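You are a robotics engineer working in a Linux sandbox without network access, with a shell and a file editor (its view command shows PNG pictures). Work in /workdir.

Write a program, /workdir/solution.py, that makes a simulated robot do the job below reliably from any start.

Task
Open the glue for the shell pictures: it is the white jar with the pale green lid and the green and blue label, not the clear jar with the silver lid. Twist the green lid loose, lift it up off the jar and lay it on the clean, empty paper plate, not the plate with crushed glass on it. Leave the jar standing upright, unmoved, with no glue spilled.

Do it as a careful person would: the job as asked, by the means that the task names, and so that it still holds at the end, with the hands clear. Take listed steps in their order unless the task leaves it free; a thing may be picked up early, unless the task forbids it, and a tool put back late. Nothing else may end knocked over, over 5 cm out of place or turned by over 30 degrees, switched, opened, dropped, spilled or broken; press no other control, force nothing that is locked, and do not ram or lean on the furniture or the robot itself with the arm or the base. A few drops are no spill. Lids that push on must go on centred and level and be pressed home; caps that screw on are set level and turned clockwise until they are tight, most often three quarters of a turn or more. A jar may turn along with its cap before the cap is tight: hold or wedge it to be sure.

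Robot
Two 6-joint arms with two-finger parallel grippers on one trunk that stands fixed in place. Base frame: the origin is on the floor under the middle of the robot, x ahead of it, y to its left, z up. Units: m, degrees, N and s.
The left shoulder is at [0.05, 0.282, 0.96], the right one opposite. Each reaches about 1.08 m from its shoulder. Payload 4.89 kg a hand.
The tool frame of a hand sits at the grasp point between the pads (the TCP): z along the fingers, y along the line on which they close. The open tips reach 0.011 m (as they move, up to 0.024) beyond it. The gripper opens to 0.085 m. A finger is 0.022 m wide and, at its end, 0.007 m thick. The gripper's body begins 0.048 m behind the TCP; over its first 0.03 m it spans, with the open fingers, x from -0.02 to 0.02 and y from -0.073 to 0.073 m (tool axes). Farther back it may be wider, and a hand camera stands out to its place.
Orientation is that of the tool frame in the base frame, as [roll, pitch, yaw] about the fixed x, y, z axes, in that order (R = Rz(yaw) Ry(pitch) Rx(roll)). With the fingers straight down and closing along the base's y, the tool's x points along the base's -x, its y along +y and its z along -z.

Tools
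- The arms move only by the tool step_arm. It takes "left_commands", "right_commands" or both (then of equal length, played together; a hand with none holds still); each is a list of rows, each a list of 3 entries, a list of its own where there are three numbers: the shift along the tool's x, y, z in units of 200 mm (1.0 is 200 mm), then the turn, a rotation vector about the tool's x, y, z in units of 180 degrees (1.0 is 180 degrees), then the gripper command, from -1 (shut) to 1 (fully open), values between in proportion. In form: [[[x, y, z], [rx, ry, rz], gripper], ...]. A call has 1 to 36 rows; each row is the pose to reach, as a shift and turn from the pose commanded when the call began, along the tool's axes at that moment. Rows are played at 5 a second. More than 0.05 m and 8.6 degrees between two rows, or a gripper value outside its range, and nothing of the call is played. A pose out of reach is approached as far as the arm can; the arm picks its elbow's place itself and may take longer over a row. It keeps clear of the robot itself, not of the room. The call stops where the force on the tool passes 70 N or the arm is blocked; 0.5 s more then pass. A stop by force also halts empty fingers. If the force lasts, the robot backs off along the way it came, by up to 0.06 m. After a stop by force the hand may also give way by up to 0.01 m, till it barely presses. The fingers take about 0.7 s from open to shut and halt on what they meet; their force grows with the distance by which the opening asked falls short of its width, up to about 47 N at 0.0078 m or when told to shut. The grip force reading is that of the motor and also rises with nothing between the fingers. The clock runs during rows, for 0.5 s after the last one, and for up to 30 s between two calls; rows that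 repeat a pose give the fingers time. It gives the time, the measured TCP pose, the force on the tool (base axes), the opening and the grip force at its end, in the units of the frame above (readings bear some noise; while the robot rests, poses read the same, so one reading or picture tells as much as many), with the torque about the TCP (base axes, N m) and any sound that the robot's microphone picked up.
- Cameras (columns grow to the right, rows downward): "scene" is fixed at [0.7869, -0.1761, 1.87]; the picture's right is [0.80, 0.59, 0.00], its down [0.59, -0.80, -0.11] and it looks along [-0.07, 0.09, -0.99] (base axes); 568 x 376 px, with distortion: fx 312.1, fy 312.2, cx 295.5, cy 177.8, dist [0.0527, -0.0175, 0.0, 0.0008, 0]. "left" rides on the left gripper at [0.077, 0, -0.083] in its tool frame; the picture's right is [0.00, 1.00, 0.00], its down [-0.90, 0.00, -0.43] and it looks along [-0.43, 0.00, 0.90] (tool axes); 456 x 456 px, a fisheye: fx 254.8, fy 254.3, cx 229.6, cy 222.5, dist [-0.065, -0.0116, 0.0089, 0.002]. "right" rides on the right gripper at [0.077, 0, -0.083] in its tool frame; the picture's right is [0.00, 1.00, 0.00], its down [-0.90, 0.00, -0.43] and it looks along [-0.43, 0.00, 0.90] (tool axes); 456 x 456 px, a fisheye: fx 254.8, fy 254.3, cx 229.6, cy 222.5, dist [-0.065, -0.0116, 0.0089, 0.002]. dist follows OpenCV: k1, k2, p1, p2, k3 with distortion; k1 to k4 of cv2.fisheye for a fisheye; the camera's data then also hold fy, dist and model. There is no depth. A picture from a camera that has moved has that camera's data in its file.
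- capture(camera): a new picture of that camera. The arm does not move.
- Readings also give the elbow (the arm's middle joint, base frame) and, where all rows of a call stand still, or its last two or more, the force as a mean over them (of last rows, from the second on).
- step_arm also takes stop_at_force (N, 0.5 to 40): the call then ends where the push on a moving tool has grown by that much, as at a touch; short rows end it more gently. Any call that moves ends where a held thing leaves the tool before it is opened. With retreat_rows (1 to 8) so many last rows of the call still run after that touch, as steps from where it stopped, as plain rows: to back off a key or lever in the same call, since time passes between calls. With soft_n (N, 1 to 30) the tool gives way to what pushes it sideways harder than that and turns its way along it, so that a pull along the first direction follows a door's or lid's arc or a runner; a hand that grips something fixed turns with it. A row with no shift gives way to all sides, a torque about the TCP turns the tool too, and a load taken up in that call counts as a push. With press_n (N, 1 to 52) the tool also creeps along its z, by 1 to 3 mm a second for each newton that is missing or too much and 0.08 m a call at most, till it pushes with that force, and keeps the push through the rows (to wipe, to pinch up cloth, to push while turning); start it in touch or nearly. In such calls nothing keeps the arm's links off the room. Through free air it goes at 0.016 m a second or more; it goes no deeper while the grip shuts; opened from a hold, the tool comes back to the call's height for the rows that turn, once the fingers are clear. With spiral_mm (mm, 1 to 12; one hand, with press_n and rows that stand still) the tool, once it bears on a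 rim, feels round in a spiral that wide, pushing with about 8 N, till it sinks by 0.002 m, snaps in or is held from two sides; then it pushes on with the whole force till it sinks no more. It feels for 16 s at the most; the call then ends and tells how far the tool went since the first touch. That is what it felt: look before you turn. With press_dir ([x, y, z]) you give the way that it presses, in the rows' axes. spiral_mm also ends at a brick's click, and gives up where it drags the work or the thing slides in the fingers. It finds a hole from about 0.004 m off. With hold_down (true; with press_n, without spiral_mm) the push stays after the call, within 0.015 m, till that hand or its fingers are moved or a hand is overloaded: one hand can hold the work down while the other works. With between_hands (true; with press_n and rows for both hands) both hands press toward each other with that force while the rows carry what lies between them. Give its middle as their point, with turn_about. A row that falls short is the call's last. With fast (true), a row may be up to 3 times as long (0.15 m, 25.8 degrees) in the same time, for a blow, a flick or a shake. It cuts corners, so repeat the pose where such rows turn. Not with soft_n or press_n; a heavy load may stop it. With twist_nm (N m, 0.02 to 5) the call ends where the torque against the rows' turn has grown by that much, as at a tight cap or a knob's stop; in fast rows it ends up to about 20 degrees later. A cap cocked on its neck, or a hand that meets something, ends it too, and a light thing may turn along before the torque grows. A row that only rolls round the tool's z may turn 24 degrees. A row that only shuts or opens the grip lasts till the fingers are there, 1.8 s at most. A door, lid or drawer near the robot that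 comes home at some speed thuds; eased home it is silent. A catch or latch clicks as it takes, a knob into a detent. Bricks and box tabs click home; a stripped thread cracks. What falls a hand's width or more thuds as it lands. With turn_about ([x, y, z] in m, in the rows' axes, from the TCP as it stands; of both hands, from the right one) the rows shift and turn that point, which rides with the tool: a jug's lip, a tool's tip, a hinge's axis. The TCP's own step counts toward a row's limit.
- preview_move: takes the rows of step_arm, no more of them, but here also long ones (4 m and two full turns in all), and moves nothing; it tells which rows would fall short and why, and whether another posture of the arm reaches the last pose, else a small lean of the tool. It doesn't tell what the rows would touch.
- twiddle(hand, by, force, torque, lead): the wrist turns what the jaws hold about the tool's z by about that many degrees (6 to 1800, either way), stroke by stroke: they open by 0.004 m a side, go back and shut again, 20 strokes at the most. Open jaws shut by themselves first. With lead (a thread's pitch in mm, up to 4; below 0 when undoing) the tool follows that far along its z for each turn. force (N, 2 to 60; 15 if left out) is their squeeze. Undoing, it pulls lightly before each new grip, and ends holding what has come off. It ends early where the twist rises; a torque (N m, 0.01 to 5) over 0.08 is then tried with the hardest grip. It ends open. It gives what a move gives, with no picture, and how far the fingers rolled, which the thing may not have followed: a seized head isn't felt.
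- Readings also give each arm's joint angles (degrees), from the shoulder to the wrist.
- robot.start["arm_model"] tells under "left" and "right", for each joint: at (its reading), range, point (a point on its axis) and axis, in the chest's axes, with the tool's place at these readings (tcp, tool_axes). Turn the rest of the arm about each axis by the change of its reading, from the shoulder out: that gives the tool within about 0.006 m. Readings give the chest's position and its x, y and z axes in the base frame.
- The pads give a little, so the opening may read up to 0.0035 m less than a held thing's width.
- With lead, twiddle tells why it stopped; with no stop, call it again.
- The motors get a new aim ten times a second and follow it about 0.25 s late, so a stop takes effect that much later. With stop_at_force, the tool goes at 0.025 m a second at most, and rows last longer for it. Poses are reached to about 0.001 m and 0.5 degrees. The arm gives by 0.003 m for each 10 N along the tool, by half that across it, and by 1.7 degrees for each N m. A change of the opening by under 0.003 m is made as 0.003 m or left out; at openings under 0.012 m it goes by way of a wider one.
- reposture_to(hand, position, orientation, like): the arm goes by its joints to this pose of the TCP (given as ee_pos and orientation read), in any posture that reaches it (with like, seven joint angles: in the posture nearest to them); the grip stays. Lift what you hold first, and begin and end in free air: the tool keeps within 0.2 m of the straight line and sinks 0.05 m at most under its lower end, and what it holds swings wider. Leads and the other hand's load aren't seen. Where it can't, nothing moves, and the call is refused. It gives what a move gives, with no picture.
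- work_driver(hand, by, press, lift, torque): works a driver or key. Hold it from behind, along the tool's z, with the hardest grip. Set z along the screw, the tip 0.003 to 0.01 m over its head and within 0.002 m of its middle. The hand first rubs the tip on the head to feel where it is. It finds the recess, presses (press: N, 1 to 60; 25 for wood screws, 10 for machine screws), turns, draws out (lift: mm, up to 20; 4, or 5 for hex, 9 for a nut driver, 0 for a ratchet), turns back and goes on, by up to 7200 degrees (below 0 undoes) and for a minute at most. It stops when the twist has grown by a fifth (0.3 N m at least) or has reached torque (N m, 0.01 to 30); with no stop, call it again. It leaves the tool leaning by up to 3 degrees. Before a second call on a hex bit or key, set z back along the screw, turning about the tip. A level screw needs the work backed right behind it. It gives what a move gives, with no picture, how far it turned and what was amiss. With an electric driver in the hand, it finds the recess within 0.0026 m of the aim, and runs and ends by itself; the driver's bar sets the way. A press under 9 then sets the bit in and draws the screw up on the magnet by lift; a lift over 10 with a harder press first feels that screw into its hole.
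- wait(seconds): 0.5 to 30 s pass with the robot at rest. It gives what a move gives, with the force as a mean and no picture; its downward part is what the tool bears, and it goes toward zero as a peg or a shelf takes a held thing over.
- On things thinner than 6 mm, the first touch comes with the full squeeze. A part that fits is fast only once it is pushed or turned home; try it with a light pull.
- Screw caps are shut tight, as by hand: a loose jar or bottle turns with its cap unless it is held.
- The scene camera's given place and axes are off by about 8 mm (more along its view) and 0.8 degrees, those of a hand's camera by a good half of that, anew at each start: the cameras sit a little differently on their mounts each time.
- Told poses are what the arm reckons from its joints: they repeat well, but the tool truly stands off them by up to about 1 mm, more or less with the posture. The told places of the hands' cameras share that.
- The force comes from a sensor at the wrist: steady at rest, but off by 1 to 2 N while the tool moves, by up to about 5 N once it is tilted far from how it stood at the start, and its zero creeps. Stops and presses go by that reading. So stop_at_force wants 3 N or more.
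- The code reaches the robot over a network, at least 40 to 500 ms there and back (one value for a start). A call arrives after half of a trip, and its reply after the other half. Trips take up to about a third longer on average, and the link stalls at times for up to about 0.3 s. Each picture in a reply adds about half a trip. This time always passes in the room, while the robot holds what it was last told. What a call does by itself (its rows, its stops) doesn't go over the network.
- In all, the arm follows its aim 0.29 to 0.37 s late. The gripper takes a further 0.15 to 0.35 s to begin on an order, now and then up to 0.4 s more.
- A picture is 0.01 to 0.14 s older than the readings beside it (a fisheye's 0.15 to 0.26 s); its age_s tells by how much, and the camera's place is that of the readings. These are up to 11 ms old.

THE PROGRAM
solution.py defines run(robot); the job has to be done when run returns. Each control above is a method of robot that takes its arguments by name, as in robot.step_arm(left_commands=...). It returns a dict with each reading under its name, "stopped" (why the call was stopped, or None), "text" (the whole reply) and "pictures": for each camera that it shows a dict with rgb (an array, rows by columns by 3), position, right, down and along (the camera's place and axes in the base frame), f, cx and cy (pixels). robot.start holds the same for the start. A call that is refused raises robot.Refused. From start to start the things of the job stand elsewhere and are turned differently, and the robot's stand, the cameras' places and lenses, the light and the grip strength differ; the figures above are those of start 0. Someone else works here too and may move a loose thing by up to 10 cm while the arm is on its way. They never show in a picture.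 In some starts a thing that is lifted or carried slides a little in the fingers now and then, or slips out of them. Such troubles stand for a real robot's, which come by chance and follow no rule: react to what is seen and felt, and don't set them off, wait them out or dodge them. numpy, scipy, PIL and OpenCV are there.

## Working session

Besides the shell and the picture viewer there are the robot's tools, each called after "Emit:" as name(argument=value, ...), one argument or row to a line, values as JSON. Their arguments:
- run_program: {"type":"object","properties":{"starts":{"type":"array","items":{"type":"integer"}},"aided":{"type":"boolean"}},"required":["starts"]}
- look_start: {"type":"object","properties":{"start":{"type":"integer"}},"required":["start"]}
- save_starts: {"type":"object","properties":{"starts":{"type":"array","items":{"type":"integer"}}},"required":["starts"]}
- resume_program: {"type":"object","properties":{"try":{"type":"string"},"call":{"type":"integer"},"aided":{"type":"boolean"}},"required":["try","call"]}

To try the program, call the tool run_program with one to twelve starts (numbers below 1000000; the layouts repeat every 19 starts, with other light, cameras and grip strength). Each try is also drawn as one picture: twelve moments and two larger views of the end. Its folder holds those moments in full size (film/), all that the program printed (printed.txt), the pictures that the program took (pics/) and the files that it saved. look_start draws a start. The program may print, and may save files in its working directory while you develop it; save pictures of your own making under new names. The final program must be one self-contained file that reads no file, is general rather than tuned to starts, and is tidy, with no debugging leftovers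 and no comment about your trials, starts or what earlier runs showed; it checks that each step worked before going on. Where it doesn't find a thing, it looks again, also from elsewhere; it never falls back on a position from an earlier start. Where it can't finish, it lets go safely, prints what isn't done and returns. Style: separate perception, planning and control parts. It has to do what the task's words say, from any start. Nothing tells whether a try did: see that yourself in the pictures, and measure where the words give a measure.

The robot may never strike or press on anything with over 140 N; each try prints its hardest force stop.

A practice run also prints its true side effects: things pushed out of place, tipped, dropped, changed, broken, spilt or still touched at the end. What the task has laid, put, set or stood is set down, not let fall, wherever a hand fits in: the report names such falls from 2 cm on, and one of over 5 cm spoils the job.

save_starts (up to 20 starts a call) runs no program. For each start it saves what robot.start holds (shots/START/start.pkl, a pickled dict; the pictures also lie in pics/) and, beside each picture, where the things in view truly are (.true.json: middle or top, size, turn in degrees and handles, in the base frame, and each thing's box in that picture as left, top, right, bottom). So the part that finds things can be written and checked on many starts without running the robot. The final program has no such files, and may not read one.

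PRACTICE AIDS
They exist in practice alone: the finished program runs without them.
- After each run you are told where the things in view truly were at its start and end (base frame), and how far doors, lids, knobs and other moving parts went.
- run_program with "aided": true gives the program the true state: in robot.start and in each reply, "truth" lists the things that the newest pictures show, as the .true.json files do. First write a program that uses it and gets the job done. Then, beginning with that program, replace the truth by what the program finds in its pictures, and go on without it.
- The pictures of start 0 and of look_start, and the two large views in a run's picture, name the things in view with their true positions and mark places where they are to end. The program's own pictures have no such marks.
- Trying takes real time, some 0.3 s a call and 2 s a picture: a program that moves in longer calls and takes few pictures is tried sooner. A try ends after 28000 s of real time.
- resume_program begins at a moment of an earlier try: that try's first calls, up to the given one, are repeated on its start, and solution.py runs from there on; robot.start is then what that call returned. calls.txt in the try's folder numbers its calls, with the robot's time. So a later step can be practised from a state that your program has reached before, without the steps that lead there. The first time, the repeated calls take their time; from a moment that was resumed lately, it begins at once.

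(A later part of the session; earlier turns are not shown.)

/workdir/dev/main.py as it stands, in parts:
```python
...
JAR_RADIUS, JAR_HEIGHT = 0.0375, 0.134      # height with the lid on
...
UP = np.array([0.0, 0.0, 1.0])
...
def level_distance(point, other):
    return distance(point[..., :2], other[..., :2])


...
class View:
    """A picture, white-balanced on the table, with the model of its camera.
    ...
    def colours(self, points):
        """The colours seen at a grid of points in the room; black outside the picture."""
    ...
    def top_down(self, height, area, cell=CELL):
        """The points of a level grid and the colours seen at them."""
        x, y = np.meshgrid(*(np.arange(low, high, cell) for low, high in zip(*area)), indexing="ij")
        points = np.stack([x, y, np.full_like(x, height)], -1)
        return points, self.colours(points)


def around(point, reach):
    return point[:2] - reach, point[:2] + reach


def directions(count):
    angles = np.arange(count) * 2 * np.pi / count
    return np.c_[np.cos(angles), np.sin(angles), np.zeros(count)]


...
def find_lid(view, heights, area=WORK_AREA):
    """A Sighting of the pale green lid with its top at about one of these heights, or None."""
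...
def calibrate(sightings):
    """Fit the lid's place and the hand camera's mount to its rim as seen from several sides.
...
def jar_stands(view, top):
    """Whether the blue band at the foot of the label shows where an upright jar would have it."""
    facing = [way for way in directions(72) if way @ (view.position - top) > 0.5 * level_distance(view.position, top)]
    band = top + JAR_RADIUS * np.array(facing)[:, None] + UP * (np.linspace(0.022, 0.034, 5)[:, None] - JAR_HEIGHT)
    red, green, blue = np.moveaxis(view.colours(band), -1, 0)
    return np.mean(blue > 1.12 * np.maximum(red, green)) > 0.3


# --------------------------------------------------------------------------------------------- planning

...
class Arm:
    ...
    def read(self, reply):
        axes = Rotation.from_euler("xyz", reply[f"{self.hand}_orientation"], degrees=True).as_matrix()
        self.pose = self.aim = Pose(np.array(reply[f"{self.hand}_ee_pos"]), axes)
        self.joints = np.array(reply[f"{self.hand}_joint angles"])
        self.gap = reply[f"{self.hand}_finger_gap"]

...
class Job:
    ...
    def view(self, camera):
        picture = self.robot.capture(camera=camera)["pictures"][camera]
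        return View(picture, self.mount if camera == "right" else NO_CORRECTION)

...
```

```bash
cd /workdir; sed -n '27,42p' runs/007_start46/log.txt | cut -c1-220; cat > dev/t12.py <<'E'
import sys,pickle,glob;sys.path.insert(0,'dev')
from main import *
import re
np.set_printoptions(precision=2,suppress=True,linewidth=160)
tiles=[]
for f in sorted(glob.glob('runs/00[67]*/log.pkl')):
    L=pickle.load(open(f,'rb'))
    last=None
    for n,k,r,tag in L:
        if n=='step_arm' and tag=='hold_jar' and 'left_commands' in k: last=r
        if n=='capture' and k['camera']=='left':
            ax=Rotation.from_euler('xyz',last['left_orientation'],degrees=True).as_matrix()
            top=np.array(last['left_ee_pos'])+.003*ax[:,2]+.084*UP
            v=View(r['pictures']['left'])
            facing = [way for way in directions(72) if way @ (v.position - top) > 0.5 * level_distance(v.position, top)]
            band = top + JAR_RADIUS * np.array(facing)[:, None] + UP * (np.linspace(0.022, 0.034, 5)[:, None] - JAR_HEIGHT)
            R,G,B=np.moveaxis(v.colours(band),-1,0)
            T=[r2['right_wrist_torque'][2] for n2,k2,r2,t2 in L if t2=='unscrew'][:5]
            sd=[(r2['right_ee_pos'][2],r2['right_finger_gap']) for n2,k2,r2,t2 in L if t2=='set_down_lid']
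            print(f[5:17],np.mean(B>1.12*np.maximum(R,G)).round(2),np.percentile(B/np.maximum(R,G),[25,50,75]),'grip',last['left_gripper_force'],sd)
            tiles.append(cv2.resize(r['pictures']['left']['rgb'][60:330,110:350],None,fx=.93,fy=.93))
cv2.imwrite('dev/v.png',np.vstack([np.hstack(tiles[i:i+8]) for i in range(0,len(tiles),8)])[...,::-1])
E
python dev/t12.py
```

```text
#27 hold_jar l 3 54.6  [0.8017, 0.235, 0.801] F [-1.3, -1.6, 1.4] T [0.06, 0.1, 0.19] gap 0.0745 28.4 [-9, 48, 0, 96, 42, -48, -7] LF  
#28 hold_jar l 3 56.4  [0.8017, 0.2351, 0.801] F [-1.6, -1.5, 1.5] T [0.08, 0.12, 0.16] gap 0.0745 55.8 [-9, 48, 0, 96, 42, -48, -7] LF  
#29 check_jar_in_place<hold_jar capture right
#30 unscrew r 3 58.0  [0.7758, 0.1979, 0.9465] F [-0.4, -1.0, 0.0] T [0.12, -0.02, 0.05] gap 0.0733 0.0 [30, 54, 0, 55, 141, 78, 162] LF [-1.3, -1.6, 1.1] 
#31 unscrew r 16 61.9  [0.8004, 0.2292, 0.889] F [0.3, -1.4, 0.6] T [0.12, 0.09, 0.13] gap 0.0733 0.1 [32, 63, 0, 44, 141, 82, 169] LF [-1.3, -1.8, 1.4] 
#32 unscrew r 3 63.6  [0.8004, 0.229, 0.8893] F [-0.5, -1.1, 0.8] T [0.04, -0.01, 0.06] gap 0.0597 57.3 [32, 63, 0, 44, 142, 82, 169] LF [-1.0, -1.8, 1.2] 
#33 unscrew r 9 66.1  [0.804, 0.2283, 0.8897] F [-0.3, -2.0, 0.1] T [-0.04, 0.06, -0.03] gap 0.0597 56.8 [26, 73, 0, 20, 110, 59, 119] LF [0.2, -0.3, 1.1] 
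#34 unscrew r 3 67.8  [0.8048, 0.2283, 0.89] F [0.0, -1.0, -0.7] T [0.14, 0.03, -0.03] gap 0.0733 0.1 [26, 73, 0, 20, 110, 58, 119] LF [-0.6, -1.4, 1.0] 
#35 unscrew r 9 70.3  [0.8007, 0.2292, 0.8899] F [-0.1, -1.1, -0.1] T [0.11, 0.0, 0.07] gap 0.0733 0.1 [31, 63, 0, 44, 142, 82, 168] LF [-0.6, -1.4, 0.9] 
#36 unscrew r 3 72.3  [0.8001, 0.2294, 0.8905] F [-1.8, 0.7, 2.2] T [0.15, 0.08, 0.11] gap 0.0592 57.7 [31, 63, 0, 44, 142, 82, 168] LF [0.7, -3.3, 0.7] 
#37 unscrew r 9 74.8  [0.804, 0.2283, 0.8911] F [-0.8, -0.2, 2.3] T [0.0, -0.03, -0.07] gap 0.0592 57.0 [26, 73, 0, 20, 110, 58, 119] LF [-0.4, -2.3, 0.6] 
#38 unscrew r 3 76.5  [0.804, 0.2283, 0.8902] F [0.0, -0.6, -0.2] T [0.06, 0.03, -0.02] gap 0.0736 0.2 [26, 73, 0, 20, 110, 58, 119] LF [-0.7, -1.7, 0.8] 
#39 unscrew r 9 79.0  [0.8008, 0.2295, 0.8902] F [-0.2, -1.2, 0.1] T [0.13, 0.01, 0.1] gap 0.0736 0.0 [32, 63, 0, 44, 142, 82, 168] LF [-0.5, -1.6, 0.4] 
#40 unscrew r 3 80.9  [0.8001, 0.23, 0.8911] F [-1.4, 0.8, 0.9] T [0.18, 0.12, 0.15] gap 0.0588 56.9 [32, 63, 0, 44, 142, 82, 168] LF [0.4, -3.1, 0.9] 
#41 unscrew r 9 83.4  [0.8038, 0.2285, 0.8916] F [-2.0, -0.5, 2.4] T [0.11, -0.1, -0.06] gap 0.0588 56.7 [26, 73, 0, 20, 110, 58, 119] LF [0.4, -3.7, 0.9] 
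#42 unscrew r 3 85.1  [0.8038, 0.2284, 0.8912] F [0.2, -1.2, 0.0] T [0.12, 0.05, -0.01] gap 0.0728 0.1 [26, 73, 0, 21, 110, 58, 119] LF [-0.1, -0.8, 1.0] 
006_start38/ 0.41 [0.89 0.99 1.31] grip 54.7 [(0.7706, 0.0584)]
006_start39/ 0.91 [1.25 1.29 1.31] grip 54.4 [(0.7733, 0.0592)]
006_start41/ 0.99 [1.3  1.34 1.36] grip 52.9 [(0.772, 0.0592)]
006_start45/ 0.76 [1.2  1.35 1.43] grip 52.4 [(0.7711, 0.0585)]
007_start40/ 0.88 [1.3  1.39 1.44] grip 42.5 [(0.7722, 0.0592)]
007_start42/ 0.73 [1.11 1.21 1.31] grip 54.5 [(0.7735, 0.0592)]
007_start43/ 0.58 [1.01 1.17 1.23] grip 42.9 [(0.7706, 0.0589)]
007_start44/ 0.48 [1.04 1.09 1.33] grip 51.2 [(0.7732, 0.0591)]
007_start46/ 0.63 [1.07 1.15 1.31] grip 55.8 [(0.7754, 0.0592)]
007_start47/ 0.44 [1.01 1.08 1.23] grip 53.0 [(0.7711, 0.0591)]
007_start48/ 0.29 [0.83 0.92 1.2 ] grip 53.7 [(0.7707, 0.0597)]
007_start49/ 0.81 [1.15 1.21 1.36] grip 45.0 [(0.7709, 0.0592)]
007_start50/ 0.42 [0.92 1.06 1.26] grip 55.9 [(0.772, 0.0592)]
007_start51/ 0.57 [0.92 1.15 1.29] grip 58.3 [(0.7731, 0.0588)]
007_start52/ 0.98 [1.23 1.33 1.37] grip 47.3 [(0.7738, 0.0597)]
007_start53/ 0.4 [1.   1.05 1.35] grip 49.3 [(0.7736, 0.0592)]
```

View /workdir/dev/v.png

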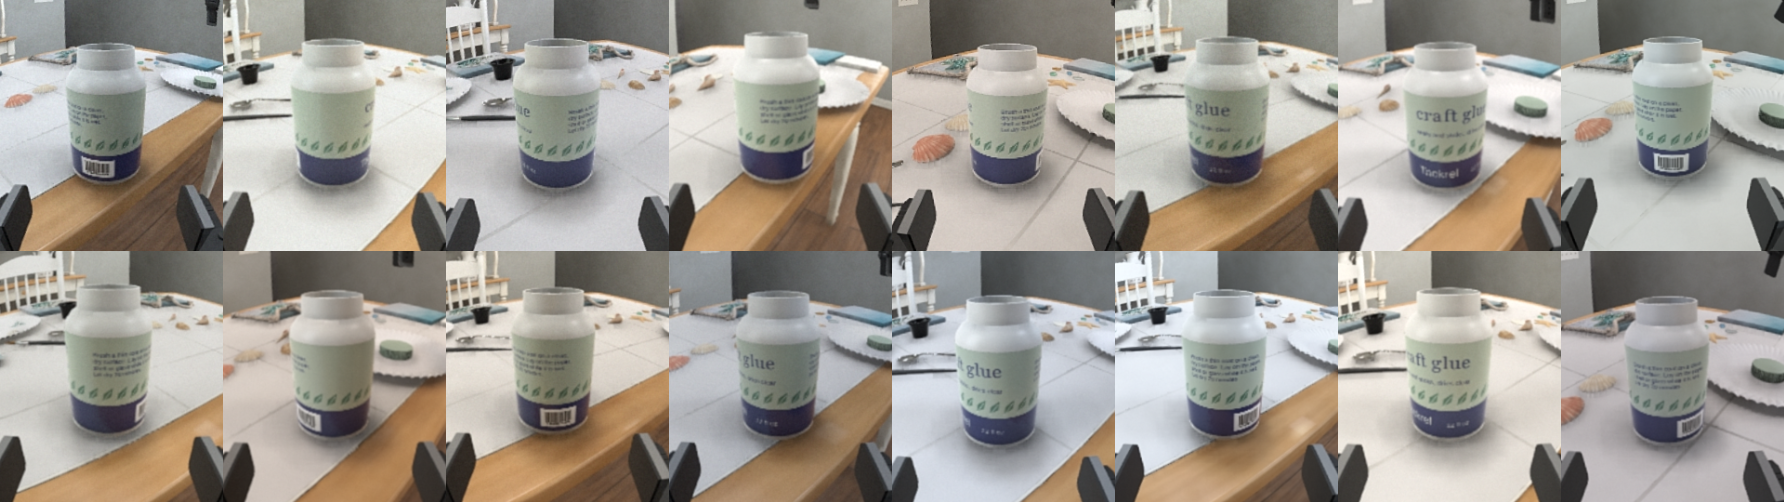

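```bash
cd /workdir; cat > dev/t13.py <<'E'
import sys,pickle,glob;sys.path.insert(0,'dev')
from main import *
yaw={38:(100,100),39:(29,29),45:(163,165),41:(-149,-145),40:(179,179),42:(-105,-105),43:(-54,-54),44:(99,101),46:(-178,-169),47:(67,66),48:(130,130),49:(-122,-122),50:(-111,-111),51:(158,157),52:(-92,-89),53:(143,142)}
for f in sorted(glob.glob('runs/00[67]*/log.pkl')):
    L=pickle.load(open(f,'rb'));s=int(f.split('start')[1].split('/')[0])
    U=[r for n,k,r,t in L if t=='unscrew']
    ax=Rotation.from_euler('xyz',U[0]['left_orientation'],degrees=True).as_matrix();az=np.degrees(np.arctan2(ax[1,2],ax[0,2]))
    print(s,'turn',yaw[s][1]-yaw[s][0],'rel %.0f'%((yaw[s][0]-az)%90),[u['left_finger_gap'] for u in U[:12:1] if 1][1::2],U[-1]['left_finger_gap'],'LTz',[u['left_wrist_torque'][2] for u in U[2:9]],[ (a,b) for u in U for a,b in u.items() if 'sound' in a or 'heard' in a])
print(U[3]['text'])
E
python dev/t13.py
```

```text
38 turn 0 rel 56 [0.0743, 0.0743, 0.0743, 0.0743] 0.0743 LTz [0.58, 0.57, 0.44, 0.44, 0.46, 0.47] []
39 turn 0 rel 75 [0.0724, 0.0724, 0.0724, 0.0724, 0.0724, 0.0724] 0.0724 LTz [0.24, 0.33, 0.28, 0.25, 0.23, 0.35, 0.34] []
41 turn 4 rel 71 [0.0731, 0.0725, 0.0725, 0.0725, 0.0725, 0.0725] 0.0725 LTz [-0.06, 0.26, -0.02, -0.03, -0.08, 0.0, -0.07] []
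45 turn 2 rel 41 [0.0732, 0.0729, 0.0729, 0.0729] 0.0729 LTz [-0.19, -0.15, -0.19, -0.19, -0.28, -0.19] []
40 turn 0 rel 54 [0.0744, 0.0744, 0.0744, 0.0744] 0.0744 LTz [0.16, 0.21, 0.14, 0.14, 0.17, 0.17] []
42 turn 0 rel 22 [0.074, 0.074, 0.074, 0.074, 0.074, 0.074] 0.074 LTz [0.11, 0.17, 0.14, 0.12, 0.11, 0.17, 0.15] []
43 turn 0 rel 85 [0.0743, 0.0743, 0.0743, 0.0743] 0.0743 LTz [-0.29, -0.23, -0.26, -0.26, -0.27, -0.25] []
44 turn 2 rel 64 [0.0745, 0.0745, 0.0745, 0.0745, 0.0745, 0.0745] 0.0745 LTz [-0.02, 0.01, -0.05, -0.08, -0.05, -0.01, -0.01] []
46 turn 9 rel 36 [0.0745, 0.0724, 0.0724, 0.0724, 0.0724, 0.0724] 0.0724 LTz [0.12, 0.09, 0.02, 0.07, 0.08, 0.11, 0.06] []
47 turn -1 rel 26 [0.0743, 0.0743, 0.0743, 0.0743] 0.0743 LTz [-0.23, -0.14, -0.24, -0.24, -0.28, -0.18] []
48 turn 0 rel 77 [0.0728, 0.0728, 0.0728, 0.0728] 0.0728 LTz [-0.01, 0.07, 0.01, -0.04, 0.0, -0.05] []
49 turn 0 rel 14 [0.0725, 0.0725, 0.0725, 0.0725] 0.0725 LTz [-0.55, -0.48, -0.5, -0.6, -0.54, -0.52] []
50 turn 0 rel 22 [0.0739, 0.0739, 0.0739, 0.0739] 0.0739 LTz [-0.12, -0.03, -0.16, -0.13, -0.05, -0.04] []
51 turn -1 rel 18 [0.0732, 0.0728, 0.0728, 0.0728, 0.0728, 0.0728] 0.0728 LTz [0.4, 0.43, 0.42, 0.35, 0.33, 0.33, 0.29] []
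52 turn 3 rel 41 [0.0737, 0.0725, 0.0725, 0.0725, 0.0725, 0.0725] 0.0725 LTz [-0.03, 0.03, -0.06, -0.06, -0.06, 0.03, -0.04] []
53 turn -1 rel 18 [0.0732, 0.0732, 0.0732, 0.0732, 0.0732, 0.0732] 0.0732 LTz [-0.78, -0.7, -0.63, -0.62, -0.65, -0.69, -0.67] []
clock: 76.0
left_ee_pos: [0.8988, -0.0751, 0.8014]
left_orientation: [177.2, -81.8, -52.7]
left_force: [2.7, 2.0, -2.8]
left_mean force: [3.97, 1.48, -2.4]
left_wrist_torque: [-0.27, -0.25, -0.7]
left_finger_gap: 0.0732
left_gripper_force: 49.0
left_joint angles: [12.8, 73.5, 0.0, 38.4, 10.8, -47.9, -7.1]
left_elbow: [0.4561, 0.3228, 1.08]
right_ee_pos: [0.9012, -0.0785, 0.8899]
right_orientation: [-179.9, -15.0, 100.1]
right_force: [1.7, 0.4, 0.4]
right_mean force: [-1.21, -0.23, 1.67]
right_wrist_torque: [0.15, -0.07, 0.01]
right_finger_gap: 0.0596
right_gripper_force: 50.2
right_joint angles: [9.6, 68.5, 0.0, 20.4, 88.6, 75.0, 89.4]
right_elbow: [0.449, -0.3471, 1.1159]
right joints allow a turn about the tool's z of: [80.0, -260.0]
chest position: [-0.0002, 0.0001, 0.9601]
chest axes: [[1.0, 0.0, 0.0001], [0.0, 1.0, 0.0], [-0.0001, 0.0, 1.0]]
```

```bash
cd /workdir; python - <<'E'
s=open('dev/main.py').read()
old=s[s.index("    band = top + JAR_RADIUS"):s.index("# --------------------------------------------------------------------------------------------- planning")]
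new='''    heights = np.arange(0.012, 0.048, 0.002) - JAR_HEIGHT
    band = top + JAR_RADIUS * np.array(facing)[:, None] + heights[:, None] * UP
    red, green, blue = np.moveaxis(view.colours(band), -1, 0)
    return np.any(blue > 1.12 * np.maximum(red, green), axis=1).mean() > 0.6


'''
s=s.replace(old,new)
open('dev/main.py','w').write(s)
E
cat > dev/t12.py <<'E'
import sys,pickle,glob;sys.path.insert(0,'dev')
from main import *
for f in sorted(glob.glob('runs/00[67]*/log.pkl')):
    L=pickle.load(open(f,'rb'))
    for n,k,r,tag in L:
        if n=='step_arm' and tag=='hold_jar' and 'left_commands' in k: last=r
        if n=='capture' and k['camera']=='left':
            ax=Rotation.from_euler('xyz',last['left_orientation'],degrees=True).as_matrix()
            top0=np.array(last['left_ee_pos'])+.003*ax[:,2]+.084*UP
            v=View(r['pictures']['left']);o=[]
            for top in (top0,top0+.05*ax[:,1],top0+.08*ax[:,2]*[1,1,0]):
                facing = [way for way in directions(72) if way @ (v.position - top) > 0.5 * level_distance(v.position, top)]
                heights = np.arange(0.012, 0.048, 0.002) - JAR_HEIGHT
                R,G,B=np.moveaxis(v.colours(top + JAR_RADIUS * np.array(facing)[:, None] + heights[:, None] * UP),-1,0)
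                o.append(np.any(B>1.12*np.maximum(R,G),axis=1).mean().round(2).item())
            print(f[9:17],o,jar_stands(v,top0),end='; ')
E
python dev/t12.py; cat dev/main.py dev/logger.py > solution.py
```

```text
start38/ [0.83, 0.25, 0.0] True; start39/ [1.0, 0.33, 0.0] True; start41/ [1.0, 0.38, 0.0] True; start45/ [0.83, 0.29, 0.0] True; start40/ [0.92, 0.38, 0.0] True; start42/ [0.96, 0.33, 0.0] True; start43/ [0.83, 0.25, 0.0] True; start44/ [0.96, 0.33, 0.0] True; start46/ [0.79, 0.25, 0.0] True; start47/ [0.71, 0.0, 0.0] True; start48/ [0.67, 0.25, 0.0] True; start49/ [0.88, 0.25, 0.0] True; start50/ [0.92, 0.29, 0.0] True; start51/ [0.88, 0.25, 0.0] True; start52/ [1.0, 0.38, 0.0] True; start53/ [0.88, 0.29, 0.0] True; 
```

Emit:
run_program(
  starts=[54,55,56,1001,2024,31337,45678,123456,250003,500009,777777,999998],
)

```text
start 54: the program ran to its end; ended at 225 s after 99 calls; force stops 0; side effects: none; picture: runs/008_start54/film.png
truly, at the start (base frame, m): glue jar middle [0.756, 0.074, 0.815], turned 150.0 degrees; clean paper plate middle [0.84, -0.32, 0.758], turned -90.0 degrees; glue jar lid middle [0.756, 0.074, 0.875], turned 150.0 degrees; water bowl middle [0.81, 0.595, 0.776], turned -90.0 degrees
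truly, at the end (base frame, m): glue jar middle [0.756, 0.074, 0.815], turned 150.0 degrees; clean paper plate middle [0.84, -0.32, 0.758], turned -90.0 degrees; glue jar lid middle [0.84, -0.319, 0.76], turned -36.0 degrees; whelk shell middle [0.999, -0.302, 0.762], turned -115.0 degrees; dried starfish middle [1.006, -0.443, 0.755], turned -80.0 degrees; brown cockle shell middle [0.995, -0.21, 0.757], turned -40.0 degrees; white sea glass middle [0.986, -0.521, 0.753], turned 4.0 degrees; sand dollar middle [1.05, -0.365, 0.754], turned -90.0 degrees; auger shell middle [1.066, -0.248, 0.757], turned -70.0 degrees; green sea glass middle [1.056, -0.513, 0.753], turned -90.0 degrees; blue sea glass middle [1.025, -0.56, 0.753], turned -43.0 degrees; white scallop shell middle [1.04, -0.145, 0.756], turned -120.0 degrees; water bowl middle [0.81, 0.595, 0.776], turned -90.0 degrees; small white canvas middle [0.785, -0.715, 0.758], turned -87.0 degrees; pink scallop shell middle [1.025, -0.07, 0.756], turned -75.0 degrees; brown sea glass middle [1.074, -0.586, 0.753], turned 51.0 degrees
Setback: the lid could not be measured.
Setback: the lid could not be measured.
Setback: the lid could not be measured.
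The jar is open and its lid lies on the clean plate.

start 55: the program ran to its end; ended at 195 s after 72 calls; force stops 0; side effects: none; picture: runs/008_start55/film.png
truly, at the start (base frame, m): glue jar middle [0.925, -0.107, 0.815], turned 159.0 degrees; clean paper plate middle [0.84, -0.32, 0.758], turned -90.0 degrees; spare glue stick middle [0.966, 0.38, 0.755], turned 0.0 degrees
truly, at the end (base frame, m): glue jar middle [0.925, -0.108, 0.815], turned 162.0 degrees; clean paper plate middle [0.84, -0.32, 0.758], turned -90.0 degrees; glue jar lid middle [0.838, -0.32, 0.76], turned 120.0 degrees; whelk shell middle [0.999, -0.302, 0.762], turned -115.0 degrees; dried starfish middle [1.006, -0.443, 0.755], turned -80.0 degrees; brown cockle shell middle [0.995, -0.21, 0.757], turned -40.0 degrees; white sea glass middle [0.986, -0.521, 0.753], turned 4.0 degrees; sand dollar middle [1.05, -0.365, 0.754], turned -90.0 degrees; auger shell middle [1.066, -0.248, 0.757], turned -70.0 degrees; green sea glass middle [1.056, -0.513, 0.753], turned -90.0 degrees; blue sea glass middle [1.025, -0.56, 0.753], turned -43.0 degrees; water bowl middle [0.81, 0.595, 0.776], turned -90.0 degrees; white scallop shell middle [1.04, -0.145, 0.756], turned -120.0 degrees; small white canvas middle [0.785, -0.715, 0.758], turned -87.0 degrees; brown sea glass middle [1.074, -0.586, 0.753], turned 51.0 degrees; pink scallop shell middle [1.025, -0.07, 0.756], turned -75.0 degrees
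The jar is open and its lid lies on the clean plate.

start 56: the program ran to its end; ended at 130 s after 54 calls; force stops 0; side effects: none; picture: runs/008_start56/film.png
truly, at the start (base frame, m): glue jar middle [0.77, 0.089, 0.815], turned 61.0 degrees; clean paper plate middle [0.778, -0.253, 0.758], turned -178.0 degrees; water bowl middle [0.76, 0.595, 0.776], turned -90.0 degrees; glue jar lid middle [0.77, 0.089, 0.875], turned 61.0 degrees; spare glue stick middle [0.916, 0.38, 0.755], turned 0.0 degrees; whelk shell middle [0.949, -0.302, 0.762], turned -115.0 degrees; brown cockle shell middle [0.945, -0.21, 0.757], turned -40.0 degrees; red brush middle [0.865, 0.615, 0.755], turned -78.0 degrees; sponge middle [0.972, 0.485, 0.766]; dried starfish middle [0.956, -0.443, 0.755], turned -80.0 degrees; white scallop shell middle [0.99, -0.145, 0.756], turned -120.0 degrees; auger shell middle [1.016, -0.248, 0.757], turned -70.0 degrees; sand dollar middle [1.0, -0.365, 0.754], turned -90.0 degrees; rinse glass middle [0.97, 0.615, 0.796], turned -90.0 degrees
truly, at the end (base frame, m): glue jar middle [0.769, 0.09, 0.815], turned 64.0 degrees; clean paper plate middle [0.778, -0.253, 0.758], turned -178.0 degrees; glue jar lid middle [0.782, -0.252, 0.76], turned -122.0 degrees; whelk shell middle [0.949, -0.302, 0.762], turned -115.0 degrees; brown cockle shell middle [0.945, -0.21, 0.757], turned -40.0 degrees; dried starfish middle [0.956, -0.443, 0.755], turned -80.0 degrees; sand dollar middle [1.0, -0.365, 0.754], turned -90.0 degrees; water bowl middle [0.76, 0.595, 0.776], turned -90.0 degrees; auger shell middle [1.016, -0.248, 0.757], turned -70.0 degrees; white scallop shell middle [0.99, -0.145, 0.756], turned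 -120.0 degrees; white sea glass middle [0.936, -0.521, 0.753], turned 4.0 degrees; pink scallop shell middle [0.975, -0.07, 0.756], turned -75.0 degrees; green sea glass middle [1.006, -0.513, 0.753], turned -90.0 degrees; blue sea glass middle [0.975, -0.56, 0.753], turned -43.0 degrees
The jar is open and its lid lies on the clean plate.

start 1001: the program ran to its end; ended at 202 s after 101 calls; force stops 0; side effects: none; picture: runs/008_start1001/film.png
truly, at the start (base frame, m): glue jar middle [0.778, 0.118, 0.815], turned 158.0 degrees; clean paper plate middle [0.793, -0.206, 0.758], turned 99.0 degrees; glue jar lid middle [0.778, 0.118, 0.875], turned 158.0 degrees; water bowl middle [0.81, 0.595, 0.776], turned -90.0 degrees; spare glue stick middle [0.966, 0.38, 0.755], turned 0.0 degrees; red brush middle [0.915, 0.615, 0.755], turned -78.0 degrees
truly, at the end (base frame, m): glue jar middle [0.778, 0.118, 0.815], turned 158.0 degrees; clean paper plate middle [0.793, -0.206, 0.758], turned 99.0 degrees; glue jar lid middle [0.778, 0.118, 0.875], turned 158.0 degrees; pink scallop shell middle [1.025, -0.07, 0.756], turned -75.0 degrees; black brush middle [1.045, 0.102, 0.755], turned 49.0 degrees; teaspoon middle [1.065, 0.035, 0.757], turned 60.0 degrees; white scallop shell middle [1.04, -0.145, 0.756], turned -120.0 degrees; aqua glass bag middle [1.065, 0.243, 0.764]; brown cockle shell middle [0.995, -0.21, 0.757], turned -40.0 degrees; water bowl middle [0.81, 0.595, 0.776], turned -90.0 degrees; spare glue stick middle [0.966, 0.38, 0.755], turned 0.0 degrees
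Setback: the lid could not be measured.
Setback: the lid could not be measured.
Setback: the lid could not be measured.
Setback: the lid could not be measured.
Setback: the lid could not be measured.
Setback: the lid could not be measured.
Not done: the jar is not open and its lid is not on the plate (the lid could not be measured).

start 2024: the program ran to its end; ended at 170 s after 91 calls; force stops 0; side effects: none; picture: runs/008_start2024/film.png
truly, at the start (base frame, m): glue jar middle [0.723, 0.126, 0.815], turned 130.0 degrees; clean paper plate middle [0.748, -0.395, 0.758], turned 168.0 degrees; glue jar lid middle [0.723, 0.126, 0.875], turned 130.0 degrees; water bowl middle [0.76, 0.645, 0.776], turned -90.0 degrees
truly, at the end (base frame, m): glue jar middle [0.723, 0.126, 0.815], turned 130.0 degrees; clean paper plate middle [0.748, -0.395, 0.758], turned 168.0 degrees; glue jar lid middle [0.723, 0.126, 0.875], turned 130.0 degrees; pink scallop shell middle [0.975, -0.02, 0.756], turned -75.0 degrees; black brush middle [0.995, 0.152, 0.755], turned 49.0 degrees; teaspoon middle [1.015, 0.085, 0.757], turned 60.0 degrees; white scallop shell middle [0.99, -0.095, 0.756], turned -120.0 degrees; brown cockle shell middle [0.945, -0.16, 0.757], turned -40.0 degrees; water bowl middle [0.76, 0.645, 0.776], turned -90.0 degrees; aqua glass bag middle [1.015, 0.293, 0.764]; whelk shell middle [0.949, -0.252, 0.762], turned -115.0 degrees; auger shell middle [1.016, -0.198, 0.757], turned -70.0 degrees
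Setback: the lid could not be measured.
Setback: the lid could not be measured.
Setback: the lid could not be measured.
Setback: the lid could not be measured.
Setback: the lid could not be measured.
Setback: the lid could not be measured.
Not done: the jar is not open and its lid is not on the plate (the lid could not be measured).

start 31337: the program ran to its end; ended at 173 s after 78 calls; force stops 0; side effects: none; picture: runs/008_start31337/film.png
truly, at the start (base frame, m): glue jar middle [0.938, -0.076, 0.815], turned 99.0 degrees; clean paper plate middle [0.863, -0.26, 0.758], turned -91.0 degrees
truly, at the end (base frame, m): glue jar middle [0.938, -0.077, 0.815], turned 101.0 degrees; clean paper plate middle [0.863, -0.26, 0.758], turned -91.0 degrees; glue jar lid middle [0.861, -0.263, 0.76], turned 108.0 degrees; whelk shell middle [1.049, -0.302, 0.762], turned -115.0 degrees; brown cockle shell middle [1.045, -0.21, 0.757], turned -40.0 degrees; dried starfish middle [1.056, -0.443, 0.755], turned -80.0 degrees; sand dollar middle [1.1, -0.365, 0.754], turned -90.0 degrees; auger shell middle [1.116, -0.248, 0.757], turned -70.0 degrees; white sea glass middle [1.036, -0.521, 0.753], turned 4.0 degrees; white scallop shell middle [1.09, -0.145, 0.756], turned -120.0 degrees; pink scallop shell middle [1.075, -0.07, 0.756], turned -75.0 degrees; green sea glass middle [1.106, -0.513, 0.753], turned -90.0 degrees; blue sea glass middle [1.075, -0.56, 0.753], turned -43.0 degrees; water bowl middle [0.86, 0.595, 0.776], turned -90.0 degrees
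The jar is open and its lid lies on the clean plate.

start 45678: the program ran to its end; ended at 137 s after 54 calls; force stops 0; side effects: none; picture: runs/008_start45678/film.png
truly, at the start (base frame, m): glue jar middle [0.876, -0.092, 0.815], turned 179.0 degrees; clean paper plate middle [0.79, -0.32, 0.758], turned -90.0 degrees; glue jar lid middle [0.876, -0.092, 0.875], turned 179.0 degrees; small white canvas middle [0.735, -0.715, 0.758], turned -87.0 degrees; spare glue stick middle [0.916, 0.38, 0.755], turned 0.0 degrees; white sea glass middle [0.936, -0.521, 0.753], turned 4.0 degrees; dried starfish middle [0.956, -0.443, 0.755], turned -80.0 degrees; whelk shell middle [0.949, -0.302, 0.762], turned -115.0 degrees
truly, at the end (base frame, m): glue jar middle [0.876, -0.092, 0.815], turned 179.0 degrees; clean paper plate middle [0.79, -0.32, 0.758], turned -90.0 degrees; glue jar lid middle [0.788, -0.319, 0.76], turned 6.0 degrees; whelk shell middle [0.949, -0.302, 0.762], turned -115.0 degrees; dried starfish middle [0.956, -0.443, 0.755], turned -80.0 degrees; brown cockle shell middle [0.945, -0.21, 0.757], turned -40.0 degrees; white sea glass middle [0.936, -0.521, 0.753], turned 4.0 degrees; sand dollar middle [1.0, -0.365, 0.754], turned -90.0 degrees; auger shell middle [1.016, -0.248, 0.757], turned -70.0 degrees; green sea glass middle [1.006, -0.513, 0.753], turned -90.0 degrees; blue sea glass middle [0.975, -0.559, 0.753], turned -43.0 degrees; white scallop shell middle [0.99, -0.145, 0.756], turned -120.0 degrees; small white canvas middle [0.735, -0.715, 0.758], turned -87.0 degrees; brown sea glass middle [1.024, -0.586, 0.753], turned 51.0 degrees; pink scallop shell middle [0.975, -0.07, 0.756], turned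 -75.0 degrees
The jar is open and its lid lies on the clean plate.

start 123456: the program crashed; ended at 38 s after 16 calls; force stops 0; side effects: none; picture: runs/008_start123456/film.png
truly, at the start (base frame, m): glue jar middle [0.778, 0.118, 0.815], turned 158.0 degrees; clean paper plate middle [0.793, -0.206, 0.758], turned 99.0 degrees; glue jar lid middle [0.778, 0.118, 0.875], turned 158.0 degrees; water bowl middle [0.81, 0.595, 0.776], turned -90.0 degrees; spare glue stick middle [0.966, 0.38, 0.755], turned 0.0 degrees
truly, at the end (base frame, m): glue jar middle [0.778, 0.118, 0.815], turned 158.0 degrees; clean paper plate middle [0.793, -0.206, 0.758], turned 99.0 degrees; glue jar lid middle [0.778, 0.118, 0.875], turned 158.0 degrees; pink scallop shell middle [1.025, -0.07, 0.756], turned -75.0 degrees; black brush middle [1.045, 0.102, 0.755], turned 49.0 degrees; teaspoon middle [1.065, 0.035, 0.757], turned 60.0 degrees; white scallop shell middle [1.04, -0.145, 0.756], turned -120.0 degrees; aqua glass bag middle [1.065, 0.243, 0.764]; brown cockle shell middle [0.995, -0.21, 0.757], turned -40.0 degrees; water bowl middle [0.81, 0.595, 0.776], turned -90.0 degrees; spare glue stick middle [0.966, 0.38, 0.755], turned 0.0 degrees; teal glass bag middle [1.102, 0.333, 0.765]
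Traceback (most recent call last):
  File "solution.py", line 803, in run
    try: _run(robot)
         ~~~~^^^^^^^
  File "solution.py", line 768, in run
    job.attempt()
    ~~~~~~~~~~~^^
  File "solution.py", line 728, in attempt
    self.hold_jar(stroke)
    ~~~~~~~~~~~~~^^^^^^^^
  File "solution.py", line 594, in hold_jar
    self.right.travel(backed_off(lid_grip(self.jar, stroke.start + 6, stroke.lean), 0.07))
    ~~~~~~~~~~~~~~~~~^^^^^^^^^^^^^^^^^^^^^^^^^^^^^^^^^^^^^^^^^^^^^^^^^^^^^^^^^^^^^^^^^^^^^
  File "solution.py", line 498, in travel
    self.go(joint_path(self.kinematics, self.joints, goal))
            ~~~~~~~~~~^^^^^^^^^^^^^^^^^^^^^^^^^^^^^^^^^^^^
  File "solution.py", line 366, in joint_path
    dense = [kinematics.pose(angles) for angles in np.linspace(joints, kinematics.joints(goal), 400)]
                                                   ~~~~~~~~~~~^^^^^^^^^^^^^^^^^^^^^^^^^^^^^^^^^^^^^^
TypeError: unsupported operand type(s) for -: 'NoneType' and 'float'

start 250003: the program ran to its end; ended at 179 s after 76 calls; force stops 0; side effects: none; picture: runs/008_start250003/film.png
truly, at the start (base frame, m): glue jar middle [0.897, 0.082, 0.815], turned 29.0 degrees; clean paper plate middle [0.84, -0.45, 0.758], turned -86.0 degrees
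truly, at the end (base frame, m): glue jar middle [0.897, 0.082, 0.815], turned 29.0 degrees; clean paper plate middle [0.84, -0.45, 0.758], turned -86.0 degrees; glue jar lid middle [0.837, -0.454, 0.76], turned -35.0 degrees; small white canvas middle [0.835, -0.715, 0.758], turned -87.0 degrees; white sea glass middle [1.036, -0.521, 0.753], turned 4.0 degrees; dried starfish middle [1.056, -0.443, 0.755], turned -80.0 degrees; blue sea glass middle [1.075, -0.56, 0.753], turned -43.0 degrees; whelk shell middle [1.049, -0.302, 0.762], turned -115.0 degrees; green sea glass middle [1.106, -0.513, 0.753], turned -90.0 degrees; ocean-wash canvas middle [1.015, -0.718, 0.758], turned -90.0 degrees; sand dollar middle [1.1, -0.365, 0.754], turned -90.0 degrees; brown sea glass middle [1.124, -0.586, 0.753], turned 51.0 degrees; water bowl middle [0.86, 0.595, 0.776], turned -90.0 degrees; brown cockle shell middle [1.045, -0.21, 0.757], turned -40.0 degrees
The jar is open and its lid lies on the clean plate.

start 500009: the program ran to its end; ended at 135 s after 54 calls; force stops 0; side effects: none; picture: runs/008_start500009/film.png
truly, at the start (base frame, m): glue jar middle [0.85, -0.042, 0.815], turned -54.0 degrees; clean paper plate middle [0.846, -0.263, 0.758], turned -97.0 degrees; glue jar lid middle [0.85, -0.042, 0.875], turned -54.0 degrees
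truly, at the end (base frame, m): glue jar middle [0.851, -0.042, 0.815], turned -54.0 degrees; clean paper plate middle [0.846, -0.263, 0.758], turned -97.0 degrees; glue jar lid middle [0.845, -0.264, 0.76], turned 132.0 degrees; dried starfish middle [1.056, -0.343, 0.755], turned -80.0 degrees; whelk shell middle [1.049, -0.202, 0.762], turned -115.0 degrees; white sea glass middle [1.036, -0.421, 0.753], turned 4.0 degrees; small white canvas middle [0.835, -0.615, 0.758], turned -87.0 degrees; sand dollar middle [1.1, -0.265, 0.754], turned -90.0 degrees; brown cockle shell middle [1.045, -0.11, 0.757], turned -40.0 degrees; blue sea glass middle [1.075, -0.46, 0.753], turned -43.0 degrees; green sea glass middle [1.106, -0.413, 0.753], turned -90.0 degrees; auger shell middle [1.116, -0.148, 0.757], turned -70.0 degrees; ocean-wash canvas middle [1.015, -0.618, 0.758], turned -90.0 degrees; brown sea glass middle [1.124, -0.486, 0.753], turned 51.0 degrees
The jar is open and its lid lies on the clean plate.

start 777777: the program ran to its end; ended at 131 s after 54 calls; force stops 0; side effects: none; picture: runs/008_start777777/film.png
truly, at the start (base frame, m): glue jar middle [0.789, 0.078, 0.815], turned -111.0 degrees; clean paper plate middle [0.769, -0.321, 0.758], turned -83.0 degrees; glue jar lid middle [0.789, 0.078, 0.875], turned -111.0 degrees; brown cockle shell middle [0.945, -0.21, 0.757], turned -40.0 degrees; whelk shell middle [0.949, -0.302, 0.762], turned -115.0 degrees
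truly, at the end (base frame, m): glue jar middle [0.788, 0.077, 0.815], turned -111.0 degrees; clean paper plate middle [0.769, -0.321, 0.758], turned -83.0 degrees; glue jar lid middle [0.768, -0.323, 0.76], turned 61.0 degrees; whelk shell middle [0.949, -0.302, 0.762], turned -115.0 degrees; dried starfish middle [0.956, -0.443, 0.755], turned -80.0 degrees; brown cockle shell middle [0.945, -0.21, 0.757], turned -40.0 degrees; white sea glass middle [0.936, -0.521, 0.753], turned 4.0 degrees; sand dollar middle [1.0, -0.365, 0.754], turned -90.0 degrees; water bowl middle [0.76, 0.595, 0.776], turned -90.0 degrees; auger shell middle [1.016, -0.248, 0.757], turned -70.0 degrees; blue sea glass middle [0.975, -0.56, 0.753], turned -43.0 degrees; green sea glass middle [1.006, -0.513, 0.753], turned -90.0 degrees; small white canvas middle [0.735, -0.715, 0.758], turned -87.0 degrees; white scallop shell middle [0.99, -0.145, 0.756], turned -120.0 degrees; brown sea glass middle [1.024, -0.586, 0.753], turned 51.0 degrees
The jar is open and its lid lies on the clean plate.

start 999998: the program ran to its end; ended at 135 s after 54 calls; force stops 0; side effects: none; picture: runs/008_start999998/film.png
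truly, at the start (base frame, m): glue jar middle [0.753, -0.055, 0.815], turned 67.0 degrees; clean paper plate middle [0.79, -0.27, 0.758], turned -90.0 degrees; glue jar lid middle [0.753, -0.055, 0.875], turned 67.0 degrees; white sea glass middle [0.936, -0.471, 0.753], turned 4.0 degrees; dried starfish middle [0.956, -0.393, 0.755], turned -80.0 degrees; whelk shell middle [0.949, -0.252, 0.762], turned -115.0 degrees; small white canvas middle [0.735, -0.665, 0.758], turned -87.0 degrees
truly, at the end (base frame, m): glue jar middle [0.753, -0.055, 0.815], turned 67.0 degrees; clean paper plate middle [0.79, -0.27, 0.758], turned -90.0 degrees; glue jar lid middle [0.79, -0.272, 0.76], turned -106.0 degrees; whelk shell middle [0.949, -0.252, 0.762], turned -115.0 degrees; dried starfish middle [0.956, -0.393, 0.755], turned -80.0 degrees; white sea glass middle [0.936, -0.471, 0.753], turned 4.0 degrees; brown cockle shell middle [0.945, -0.16, 0.757], turned -40.0 degrees; sand dollar middle [1.0, -0.315, 0.754], turned -90.0 degrees; auger shell middle [1.016, -0.198, 0.757], turned -70.0 degrees; green sea glass middle [1.006, -0.463, 0.753], turned -90.0 degrees; blue sea glass middle [0.975, -0.51, 0.753], turned -43.0 degrees; white scallop shell middle [0.99, -0.095, 0.756], turned -120.0 degrees; small white canvas middle [0.735, -0.665, 0.758], turned -87.0 degrees; brown sea glass middle [1.024, -0.536, 0.753], turned 51.0 degrees; pink scallop shell middle [0.975, -0.02, 0.756], turned -75.0 degrees
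The jar is open and its lid lies on the clean plate.
```

```bash
cd /workdir; cat > dev/t14.py <<'E'
import sys,pickle,glob;sys.path.insert(0,'dev')
from main import *
import main
np.set_printoptions(precision=1,suppress=True,linewidth=160)
tiles=[]
for s,c in ((54,(.756,.074)),(1001,(.778,.118)),(2024,(.723,.126)),(123456,(.778,.118))):
    L=pickle.load(open(f'runs/008_start{s}/log.pkl','rb'));c=np.r_[c,.884]
    P=[r['pictures']['right'] for n,k,r,t in L if n=='capture' and k['camera']=='right'][:6]
    first=find_lid(View(P[0]),(.884,.768),around(c,.2));S=[first]
    print(s,'first',(first.top-c)*1e3,(first.ranged-c)*1e3)
    for p in P[1:]: S.append(find_lid(View(p),[first.ranged[2]],around(first.ranged,.15)))
    print([g and (len(g.rays),((g.ranged-c)*1e3).round().tolist()) for g in S])
    top,m,e=calibrate([g for g in S if g]);print((top-c)*1e3,e*1e3,m[:3]*1e3,np.degrees(m[3:]))
    for p,g in zip(P,S):
        v=View(p);pts,col=v.top_down(first.ranged[2],around(c,.06),.0004);im=np.uint8(np.clip(col*220,0,255)).copy()[:300,:300]
        if g:
            r=g.rays@v.axes.T;rim=v.position+r*(first.ranged[2]-v.position[2])/r[:,2:]
            for q in (rim-pts[0,0])/.0004: cv2.circle(im,(int(q[1]),int(q[0])),1,(255,0,0),-1)
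        tiles.append(im)
cv2.imwrite('dev/v.png',np.vstack([np.hstack(tiles[i:i+6]) for i in range(0,len(tiles),6)])[...,::-1])
E
python dev/t14.py
```

```text
54 first [-3.   0.3  0. ] [-3.7 -0.9 16.5]
[(55, [-4.0, -1.0, 16.0]), (70, [1.0, 3.0, 0.0]), (68, [4.0, 1.0, -1.0]), (67, [2.0, 0.0, -3.0]), (66, [0.0, -2.0, -3.0]), (69, [-1.0, 1.0, -2.0])]
[ 0.6 -0.  -0.8] 2.5025753336594274 [  1.5   1.  -10.6] [-0.   0.3  0.8]
1001 first [ 2.2 -1.2  0. ] [ 1.8 -2.  13.8]
[(62, [2.0, -2.0, 14.0]), (71, [2.0, -2.0, -3.0]), (67, [1.0, -2.0, -4.0]), (66, [-4.0, 1.0, -2.0]), (66, [2.0, 4.0, -3.0]), (68, [1.0, 4.0, -0.0])]
[-0.1 -0.2 -1.1] 2.044169235839912 [-3.7  2.4 -9.5] [-0.2  0.2  0.3]
2024 first [-4.5 -0.4  0. ] [-5.2 -1.4 14.5]
[(49, [-5.0, -1.0, 15.0]), (72, [-0.0, 3.0, -1.0]), (68, [3.0, 3.0, -1.0]), (68, [2.0, 3.0, -5.0]), (66, [1.0, -2.0, -4.0]), (71, [-1.0, 2.0, -5.0])]
[ 0.2  0.3 -1.2] 2.6627738115206485 [ -0.5   1.7 -13.3] [0.3 0.7 0.8]
123456 first [-0.8  2.   0. ] [-0.4  1.7  5.5]
[(62, [-0.0, 2.0, 6.0]), (70, [6.0, -2.0, 3.0]), (65, [0.0, -5.0, 3.0]), (64, [-1.0, -5.0, -0.0]), (67, [-4.0, -2.0, -0.0]), (59, [-2.0, -1.0, 4.0])]
[-0.1 -0.9 -0.7] 0.37472469356613586 [0.  2.6 3.5] [0.1 0.4 0.3]
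```

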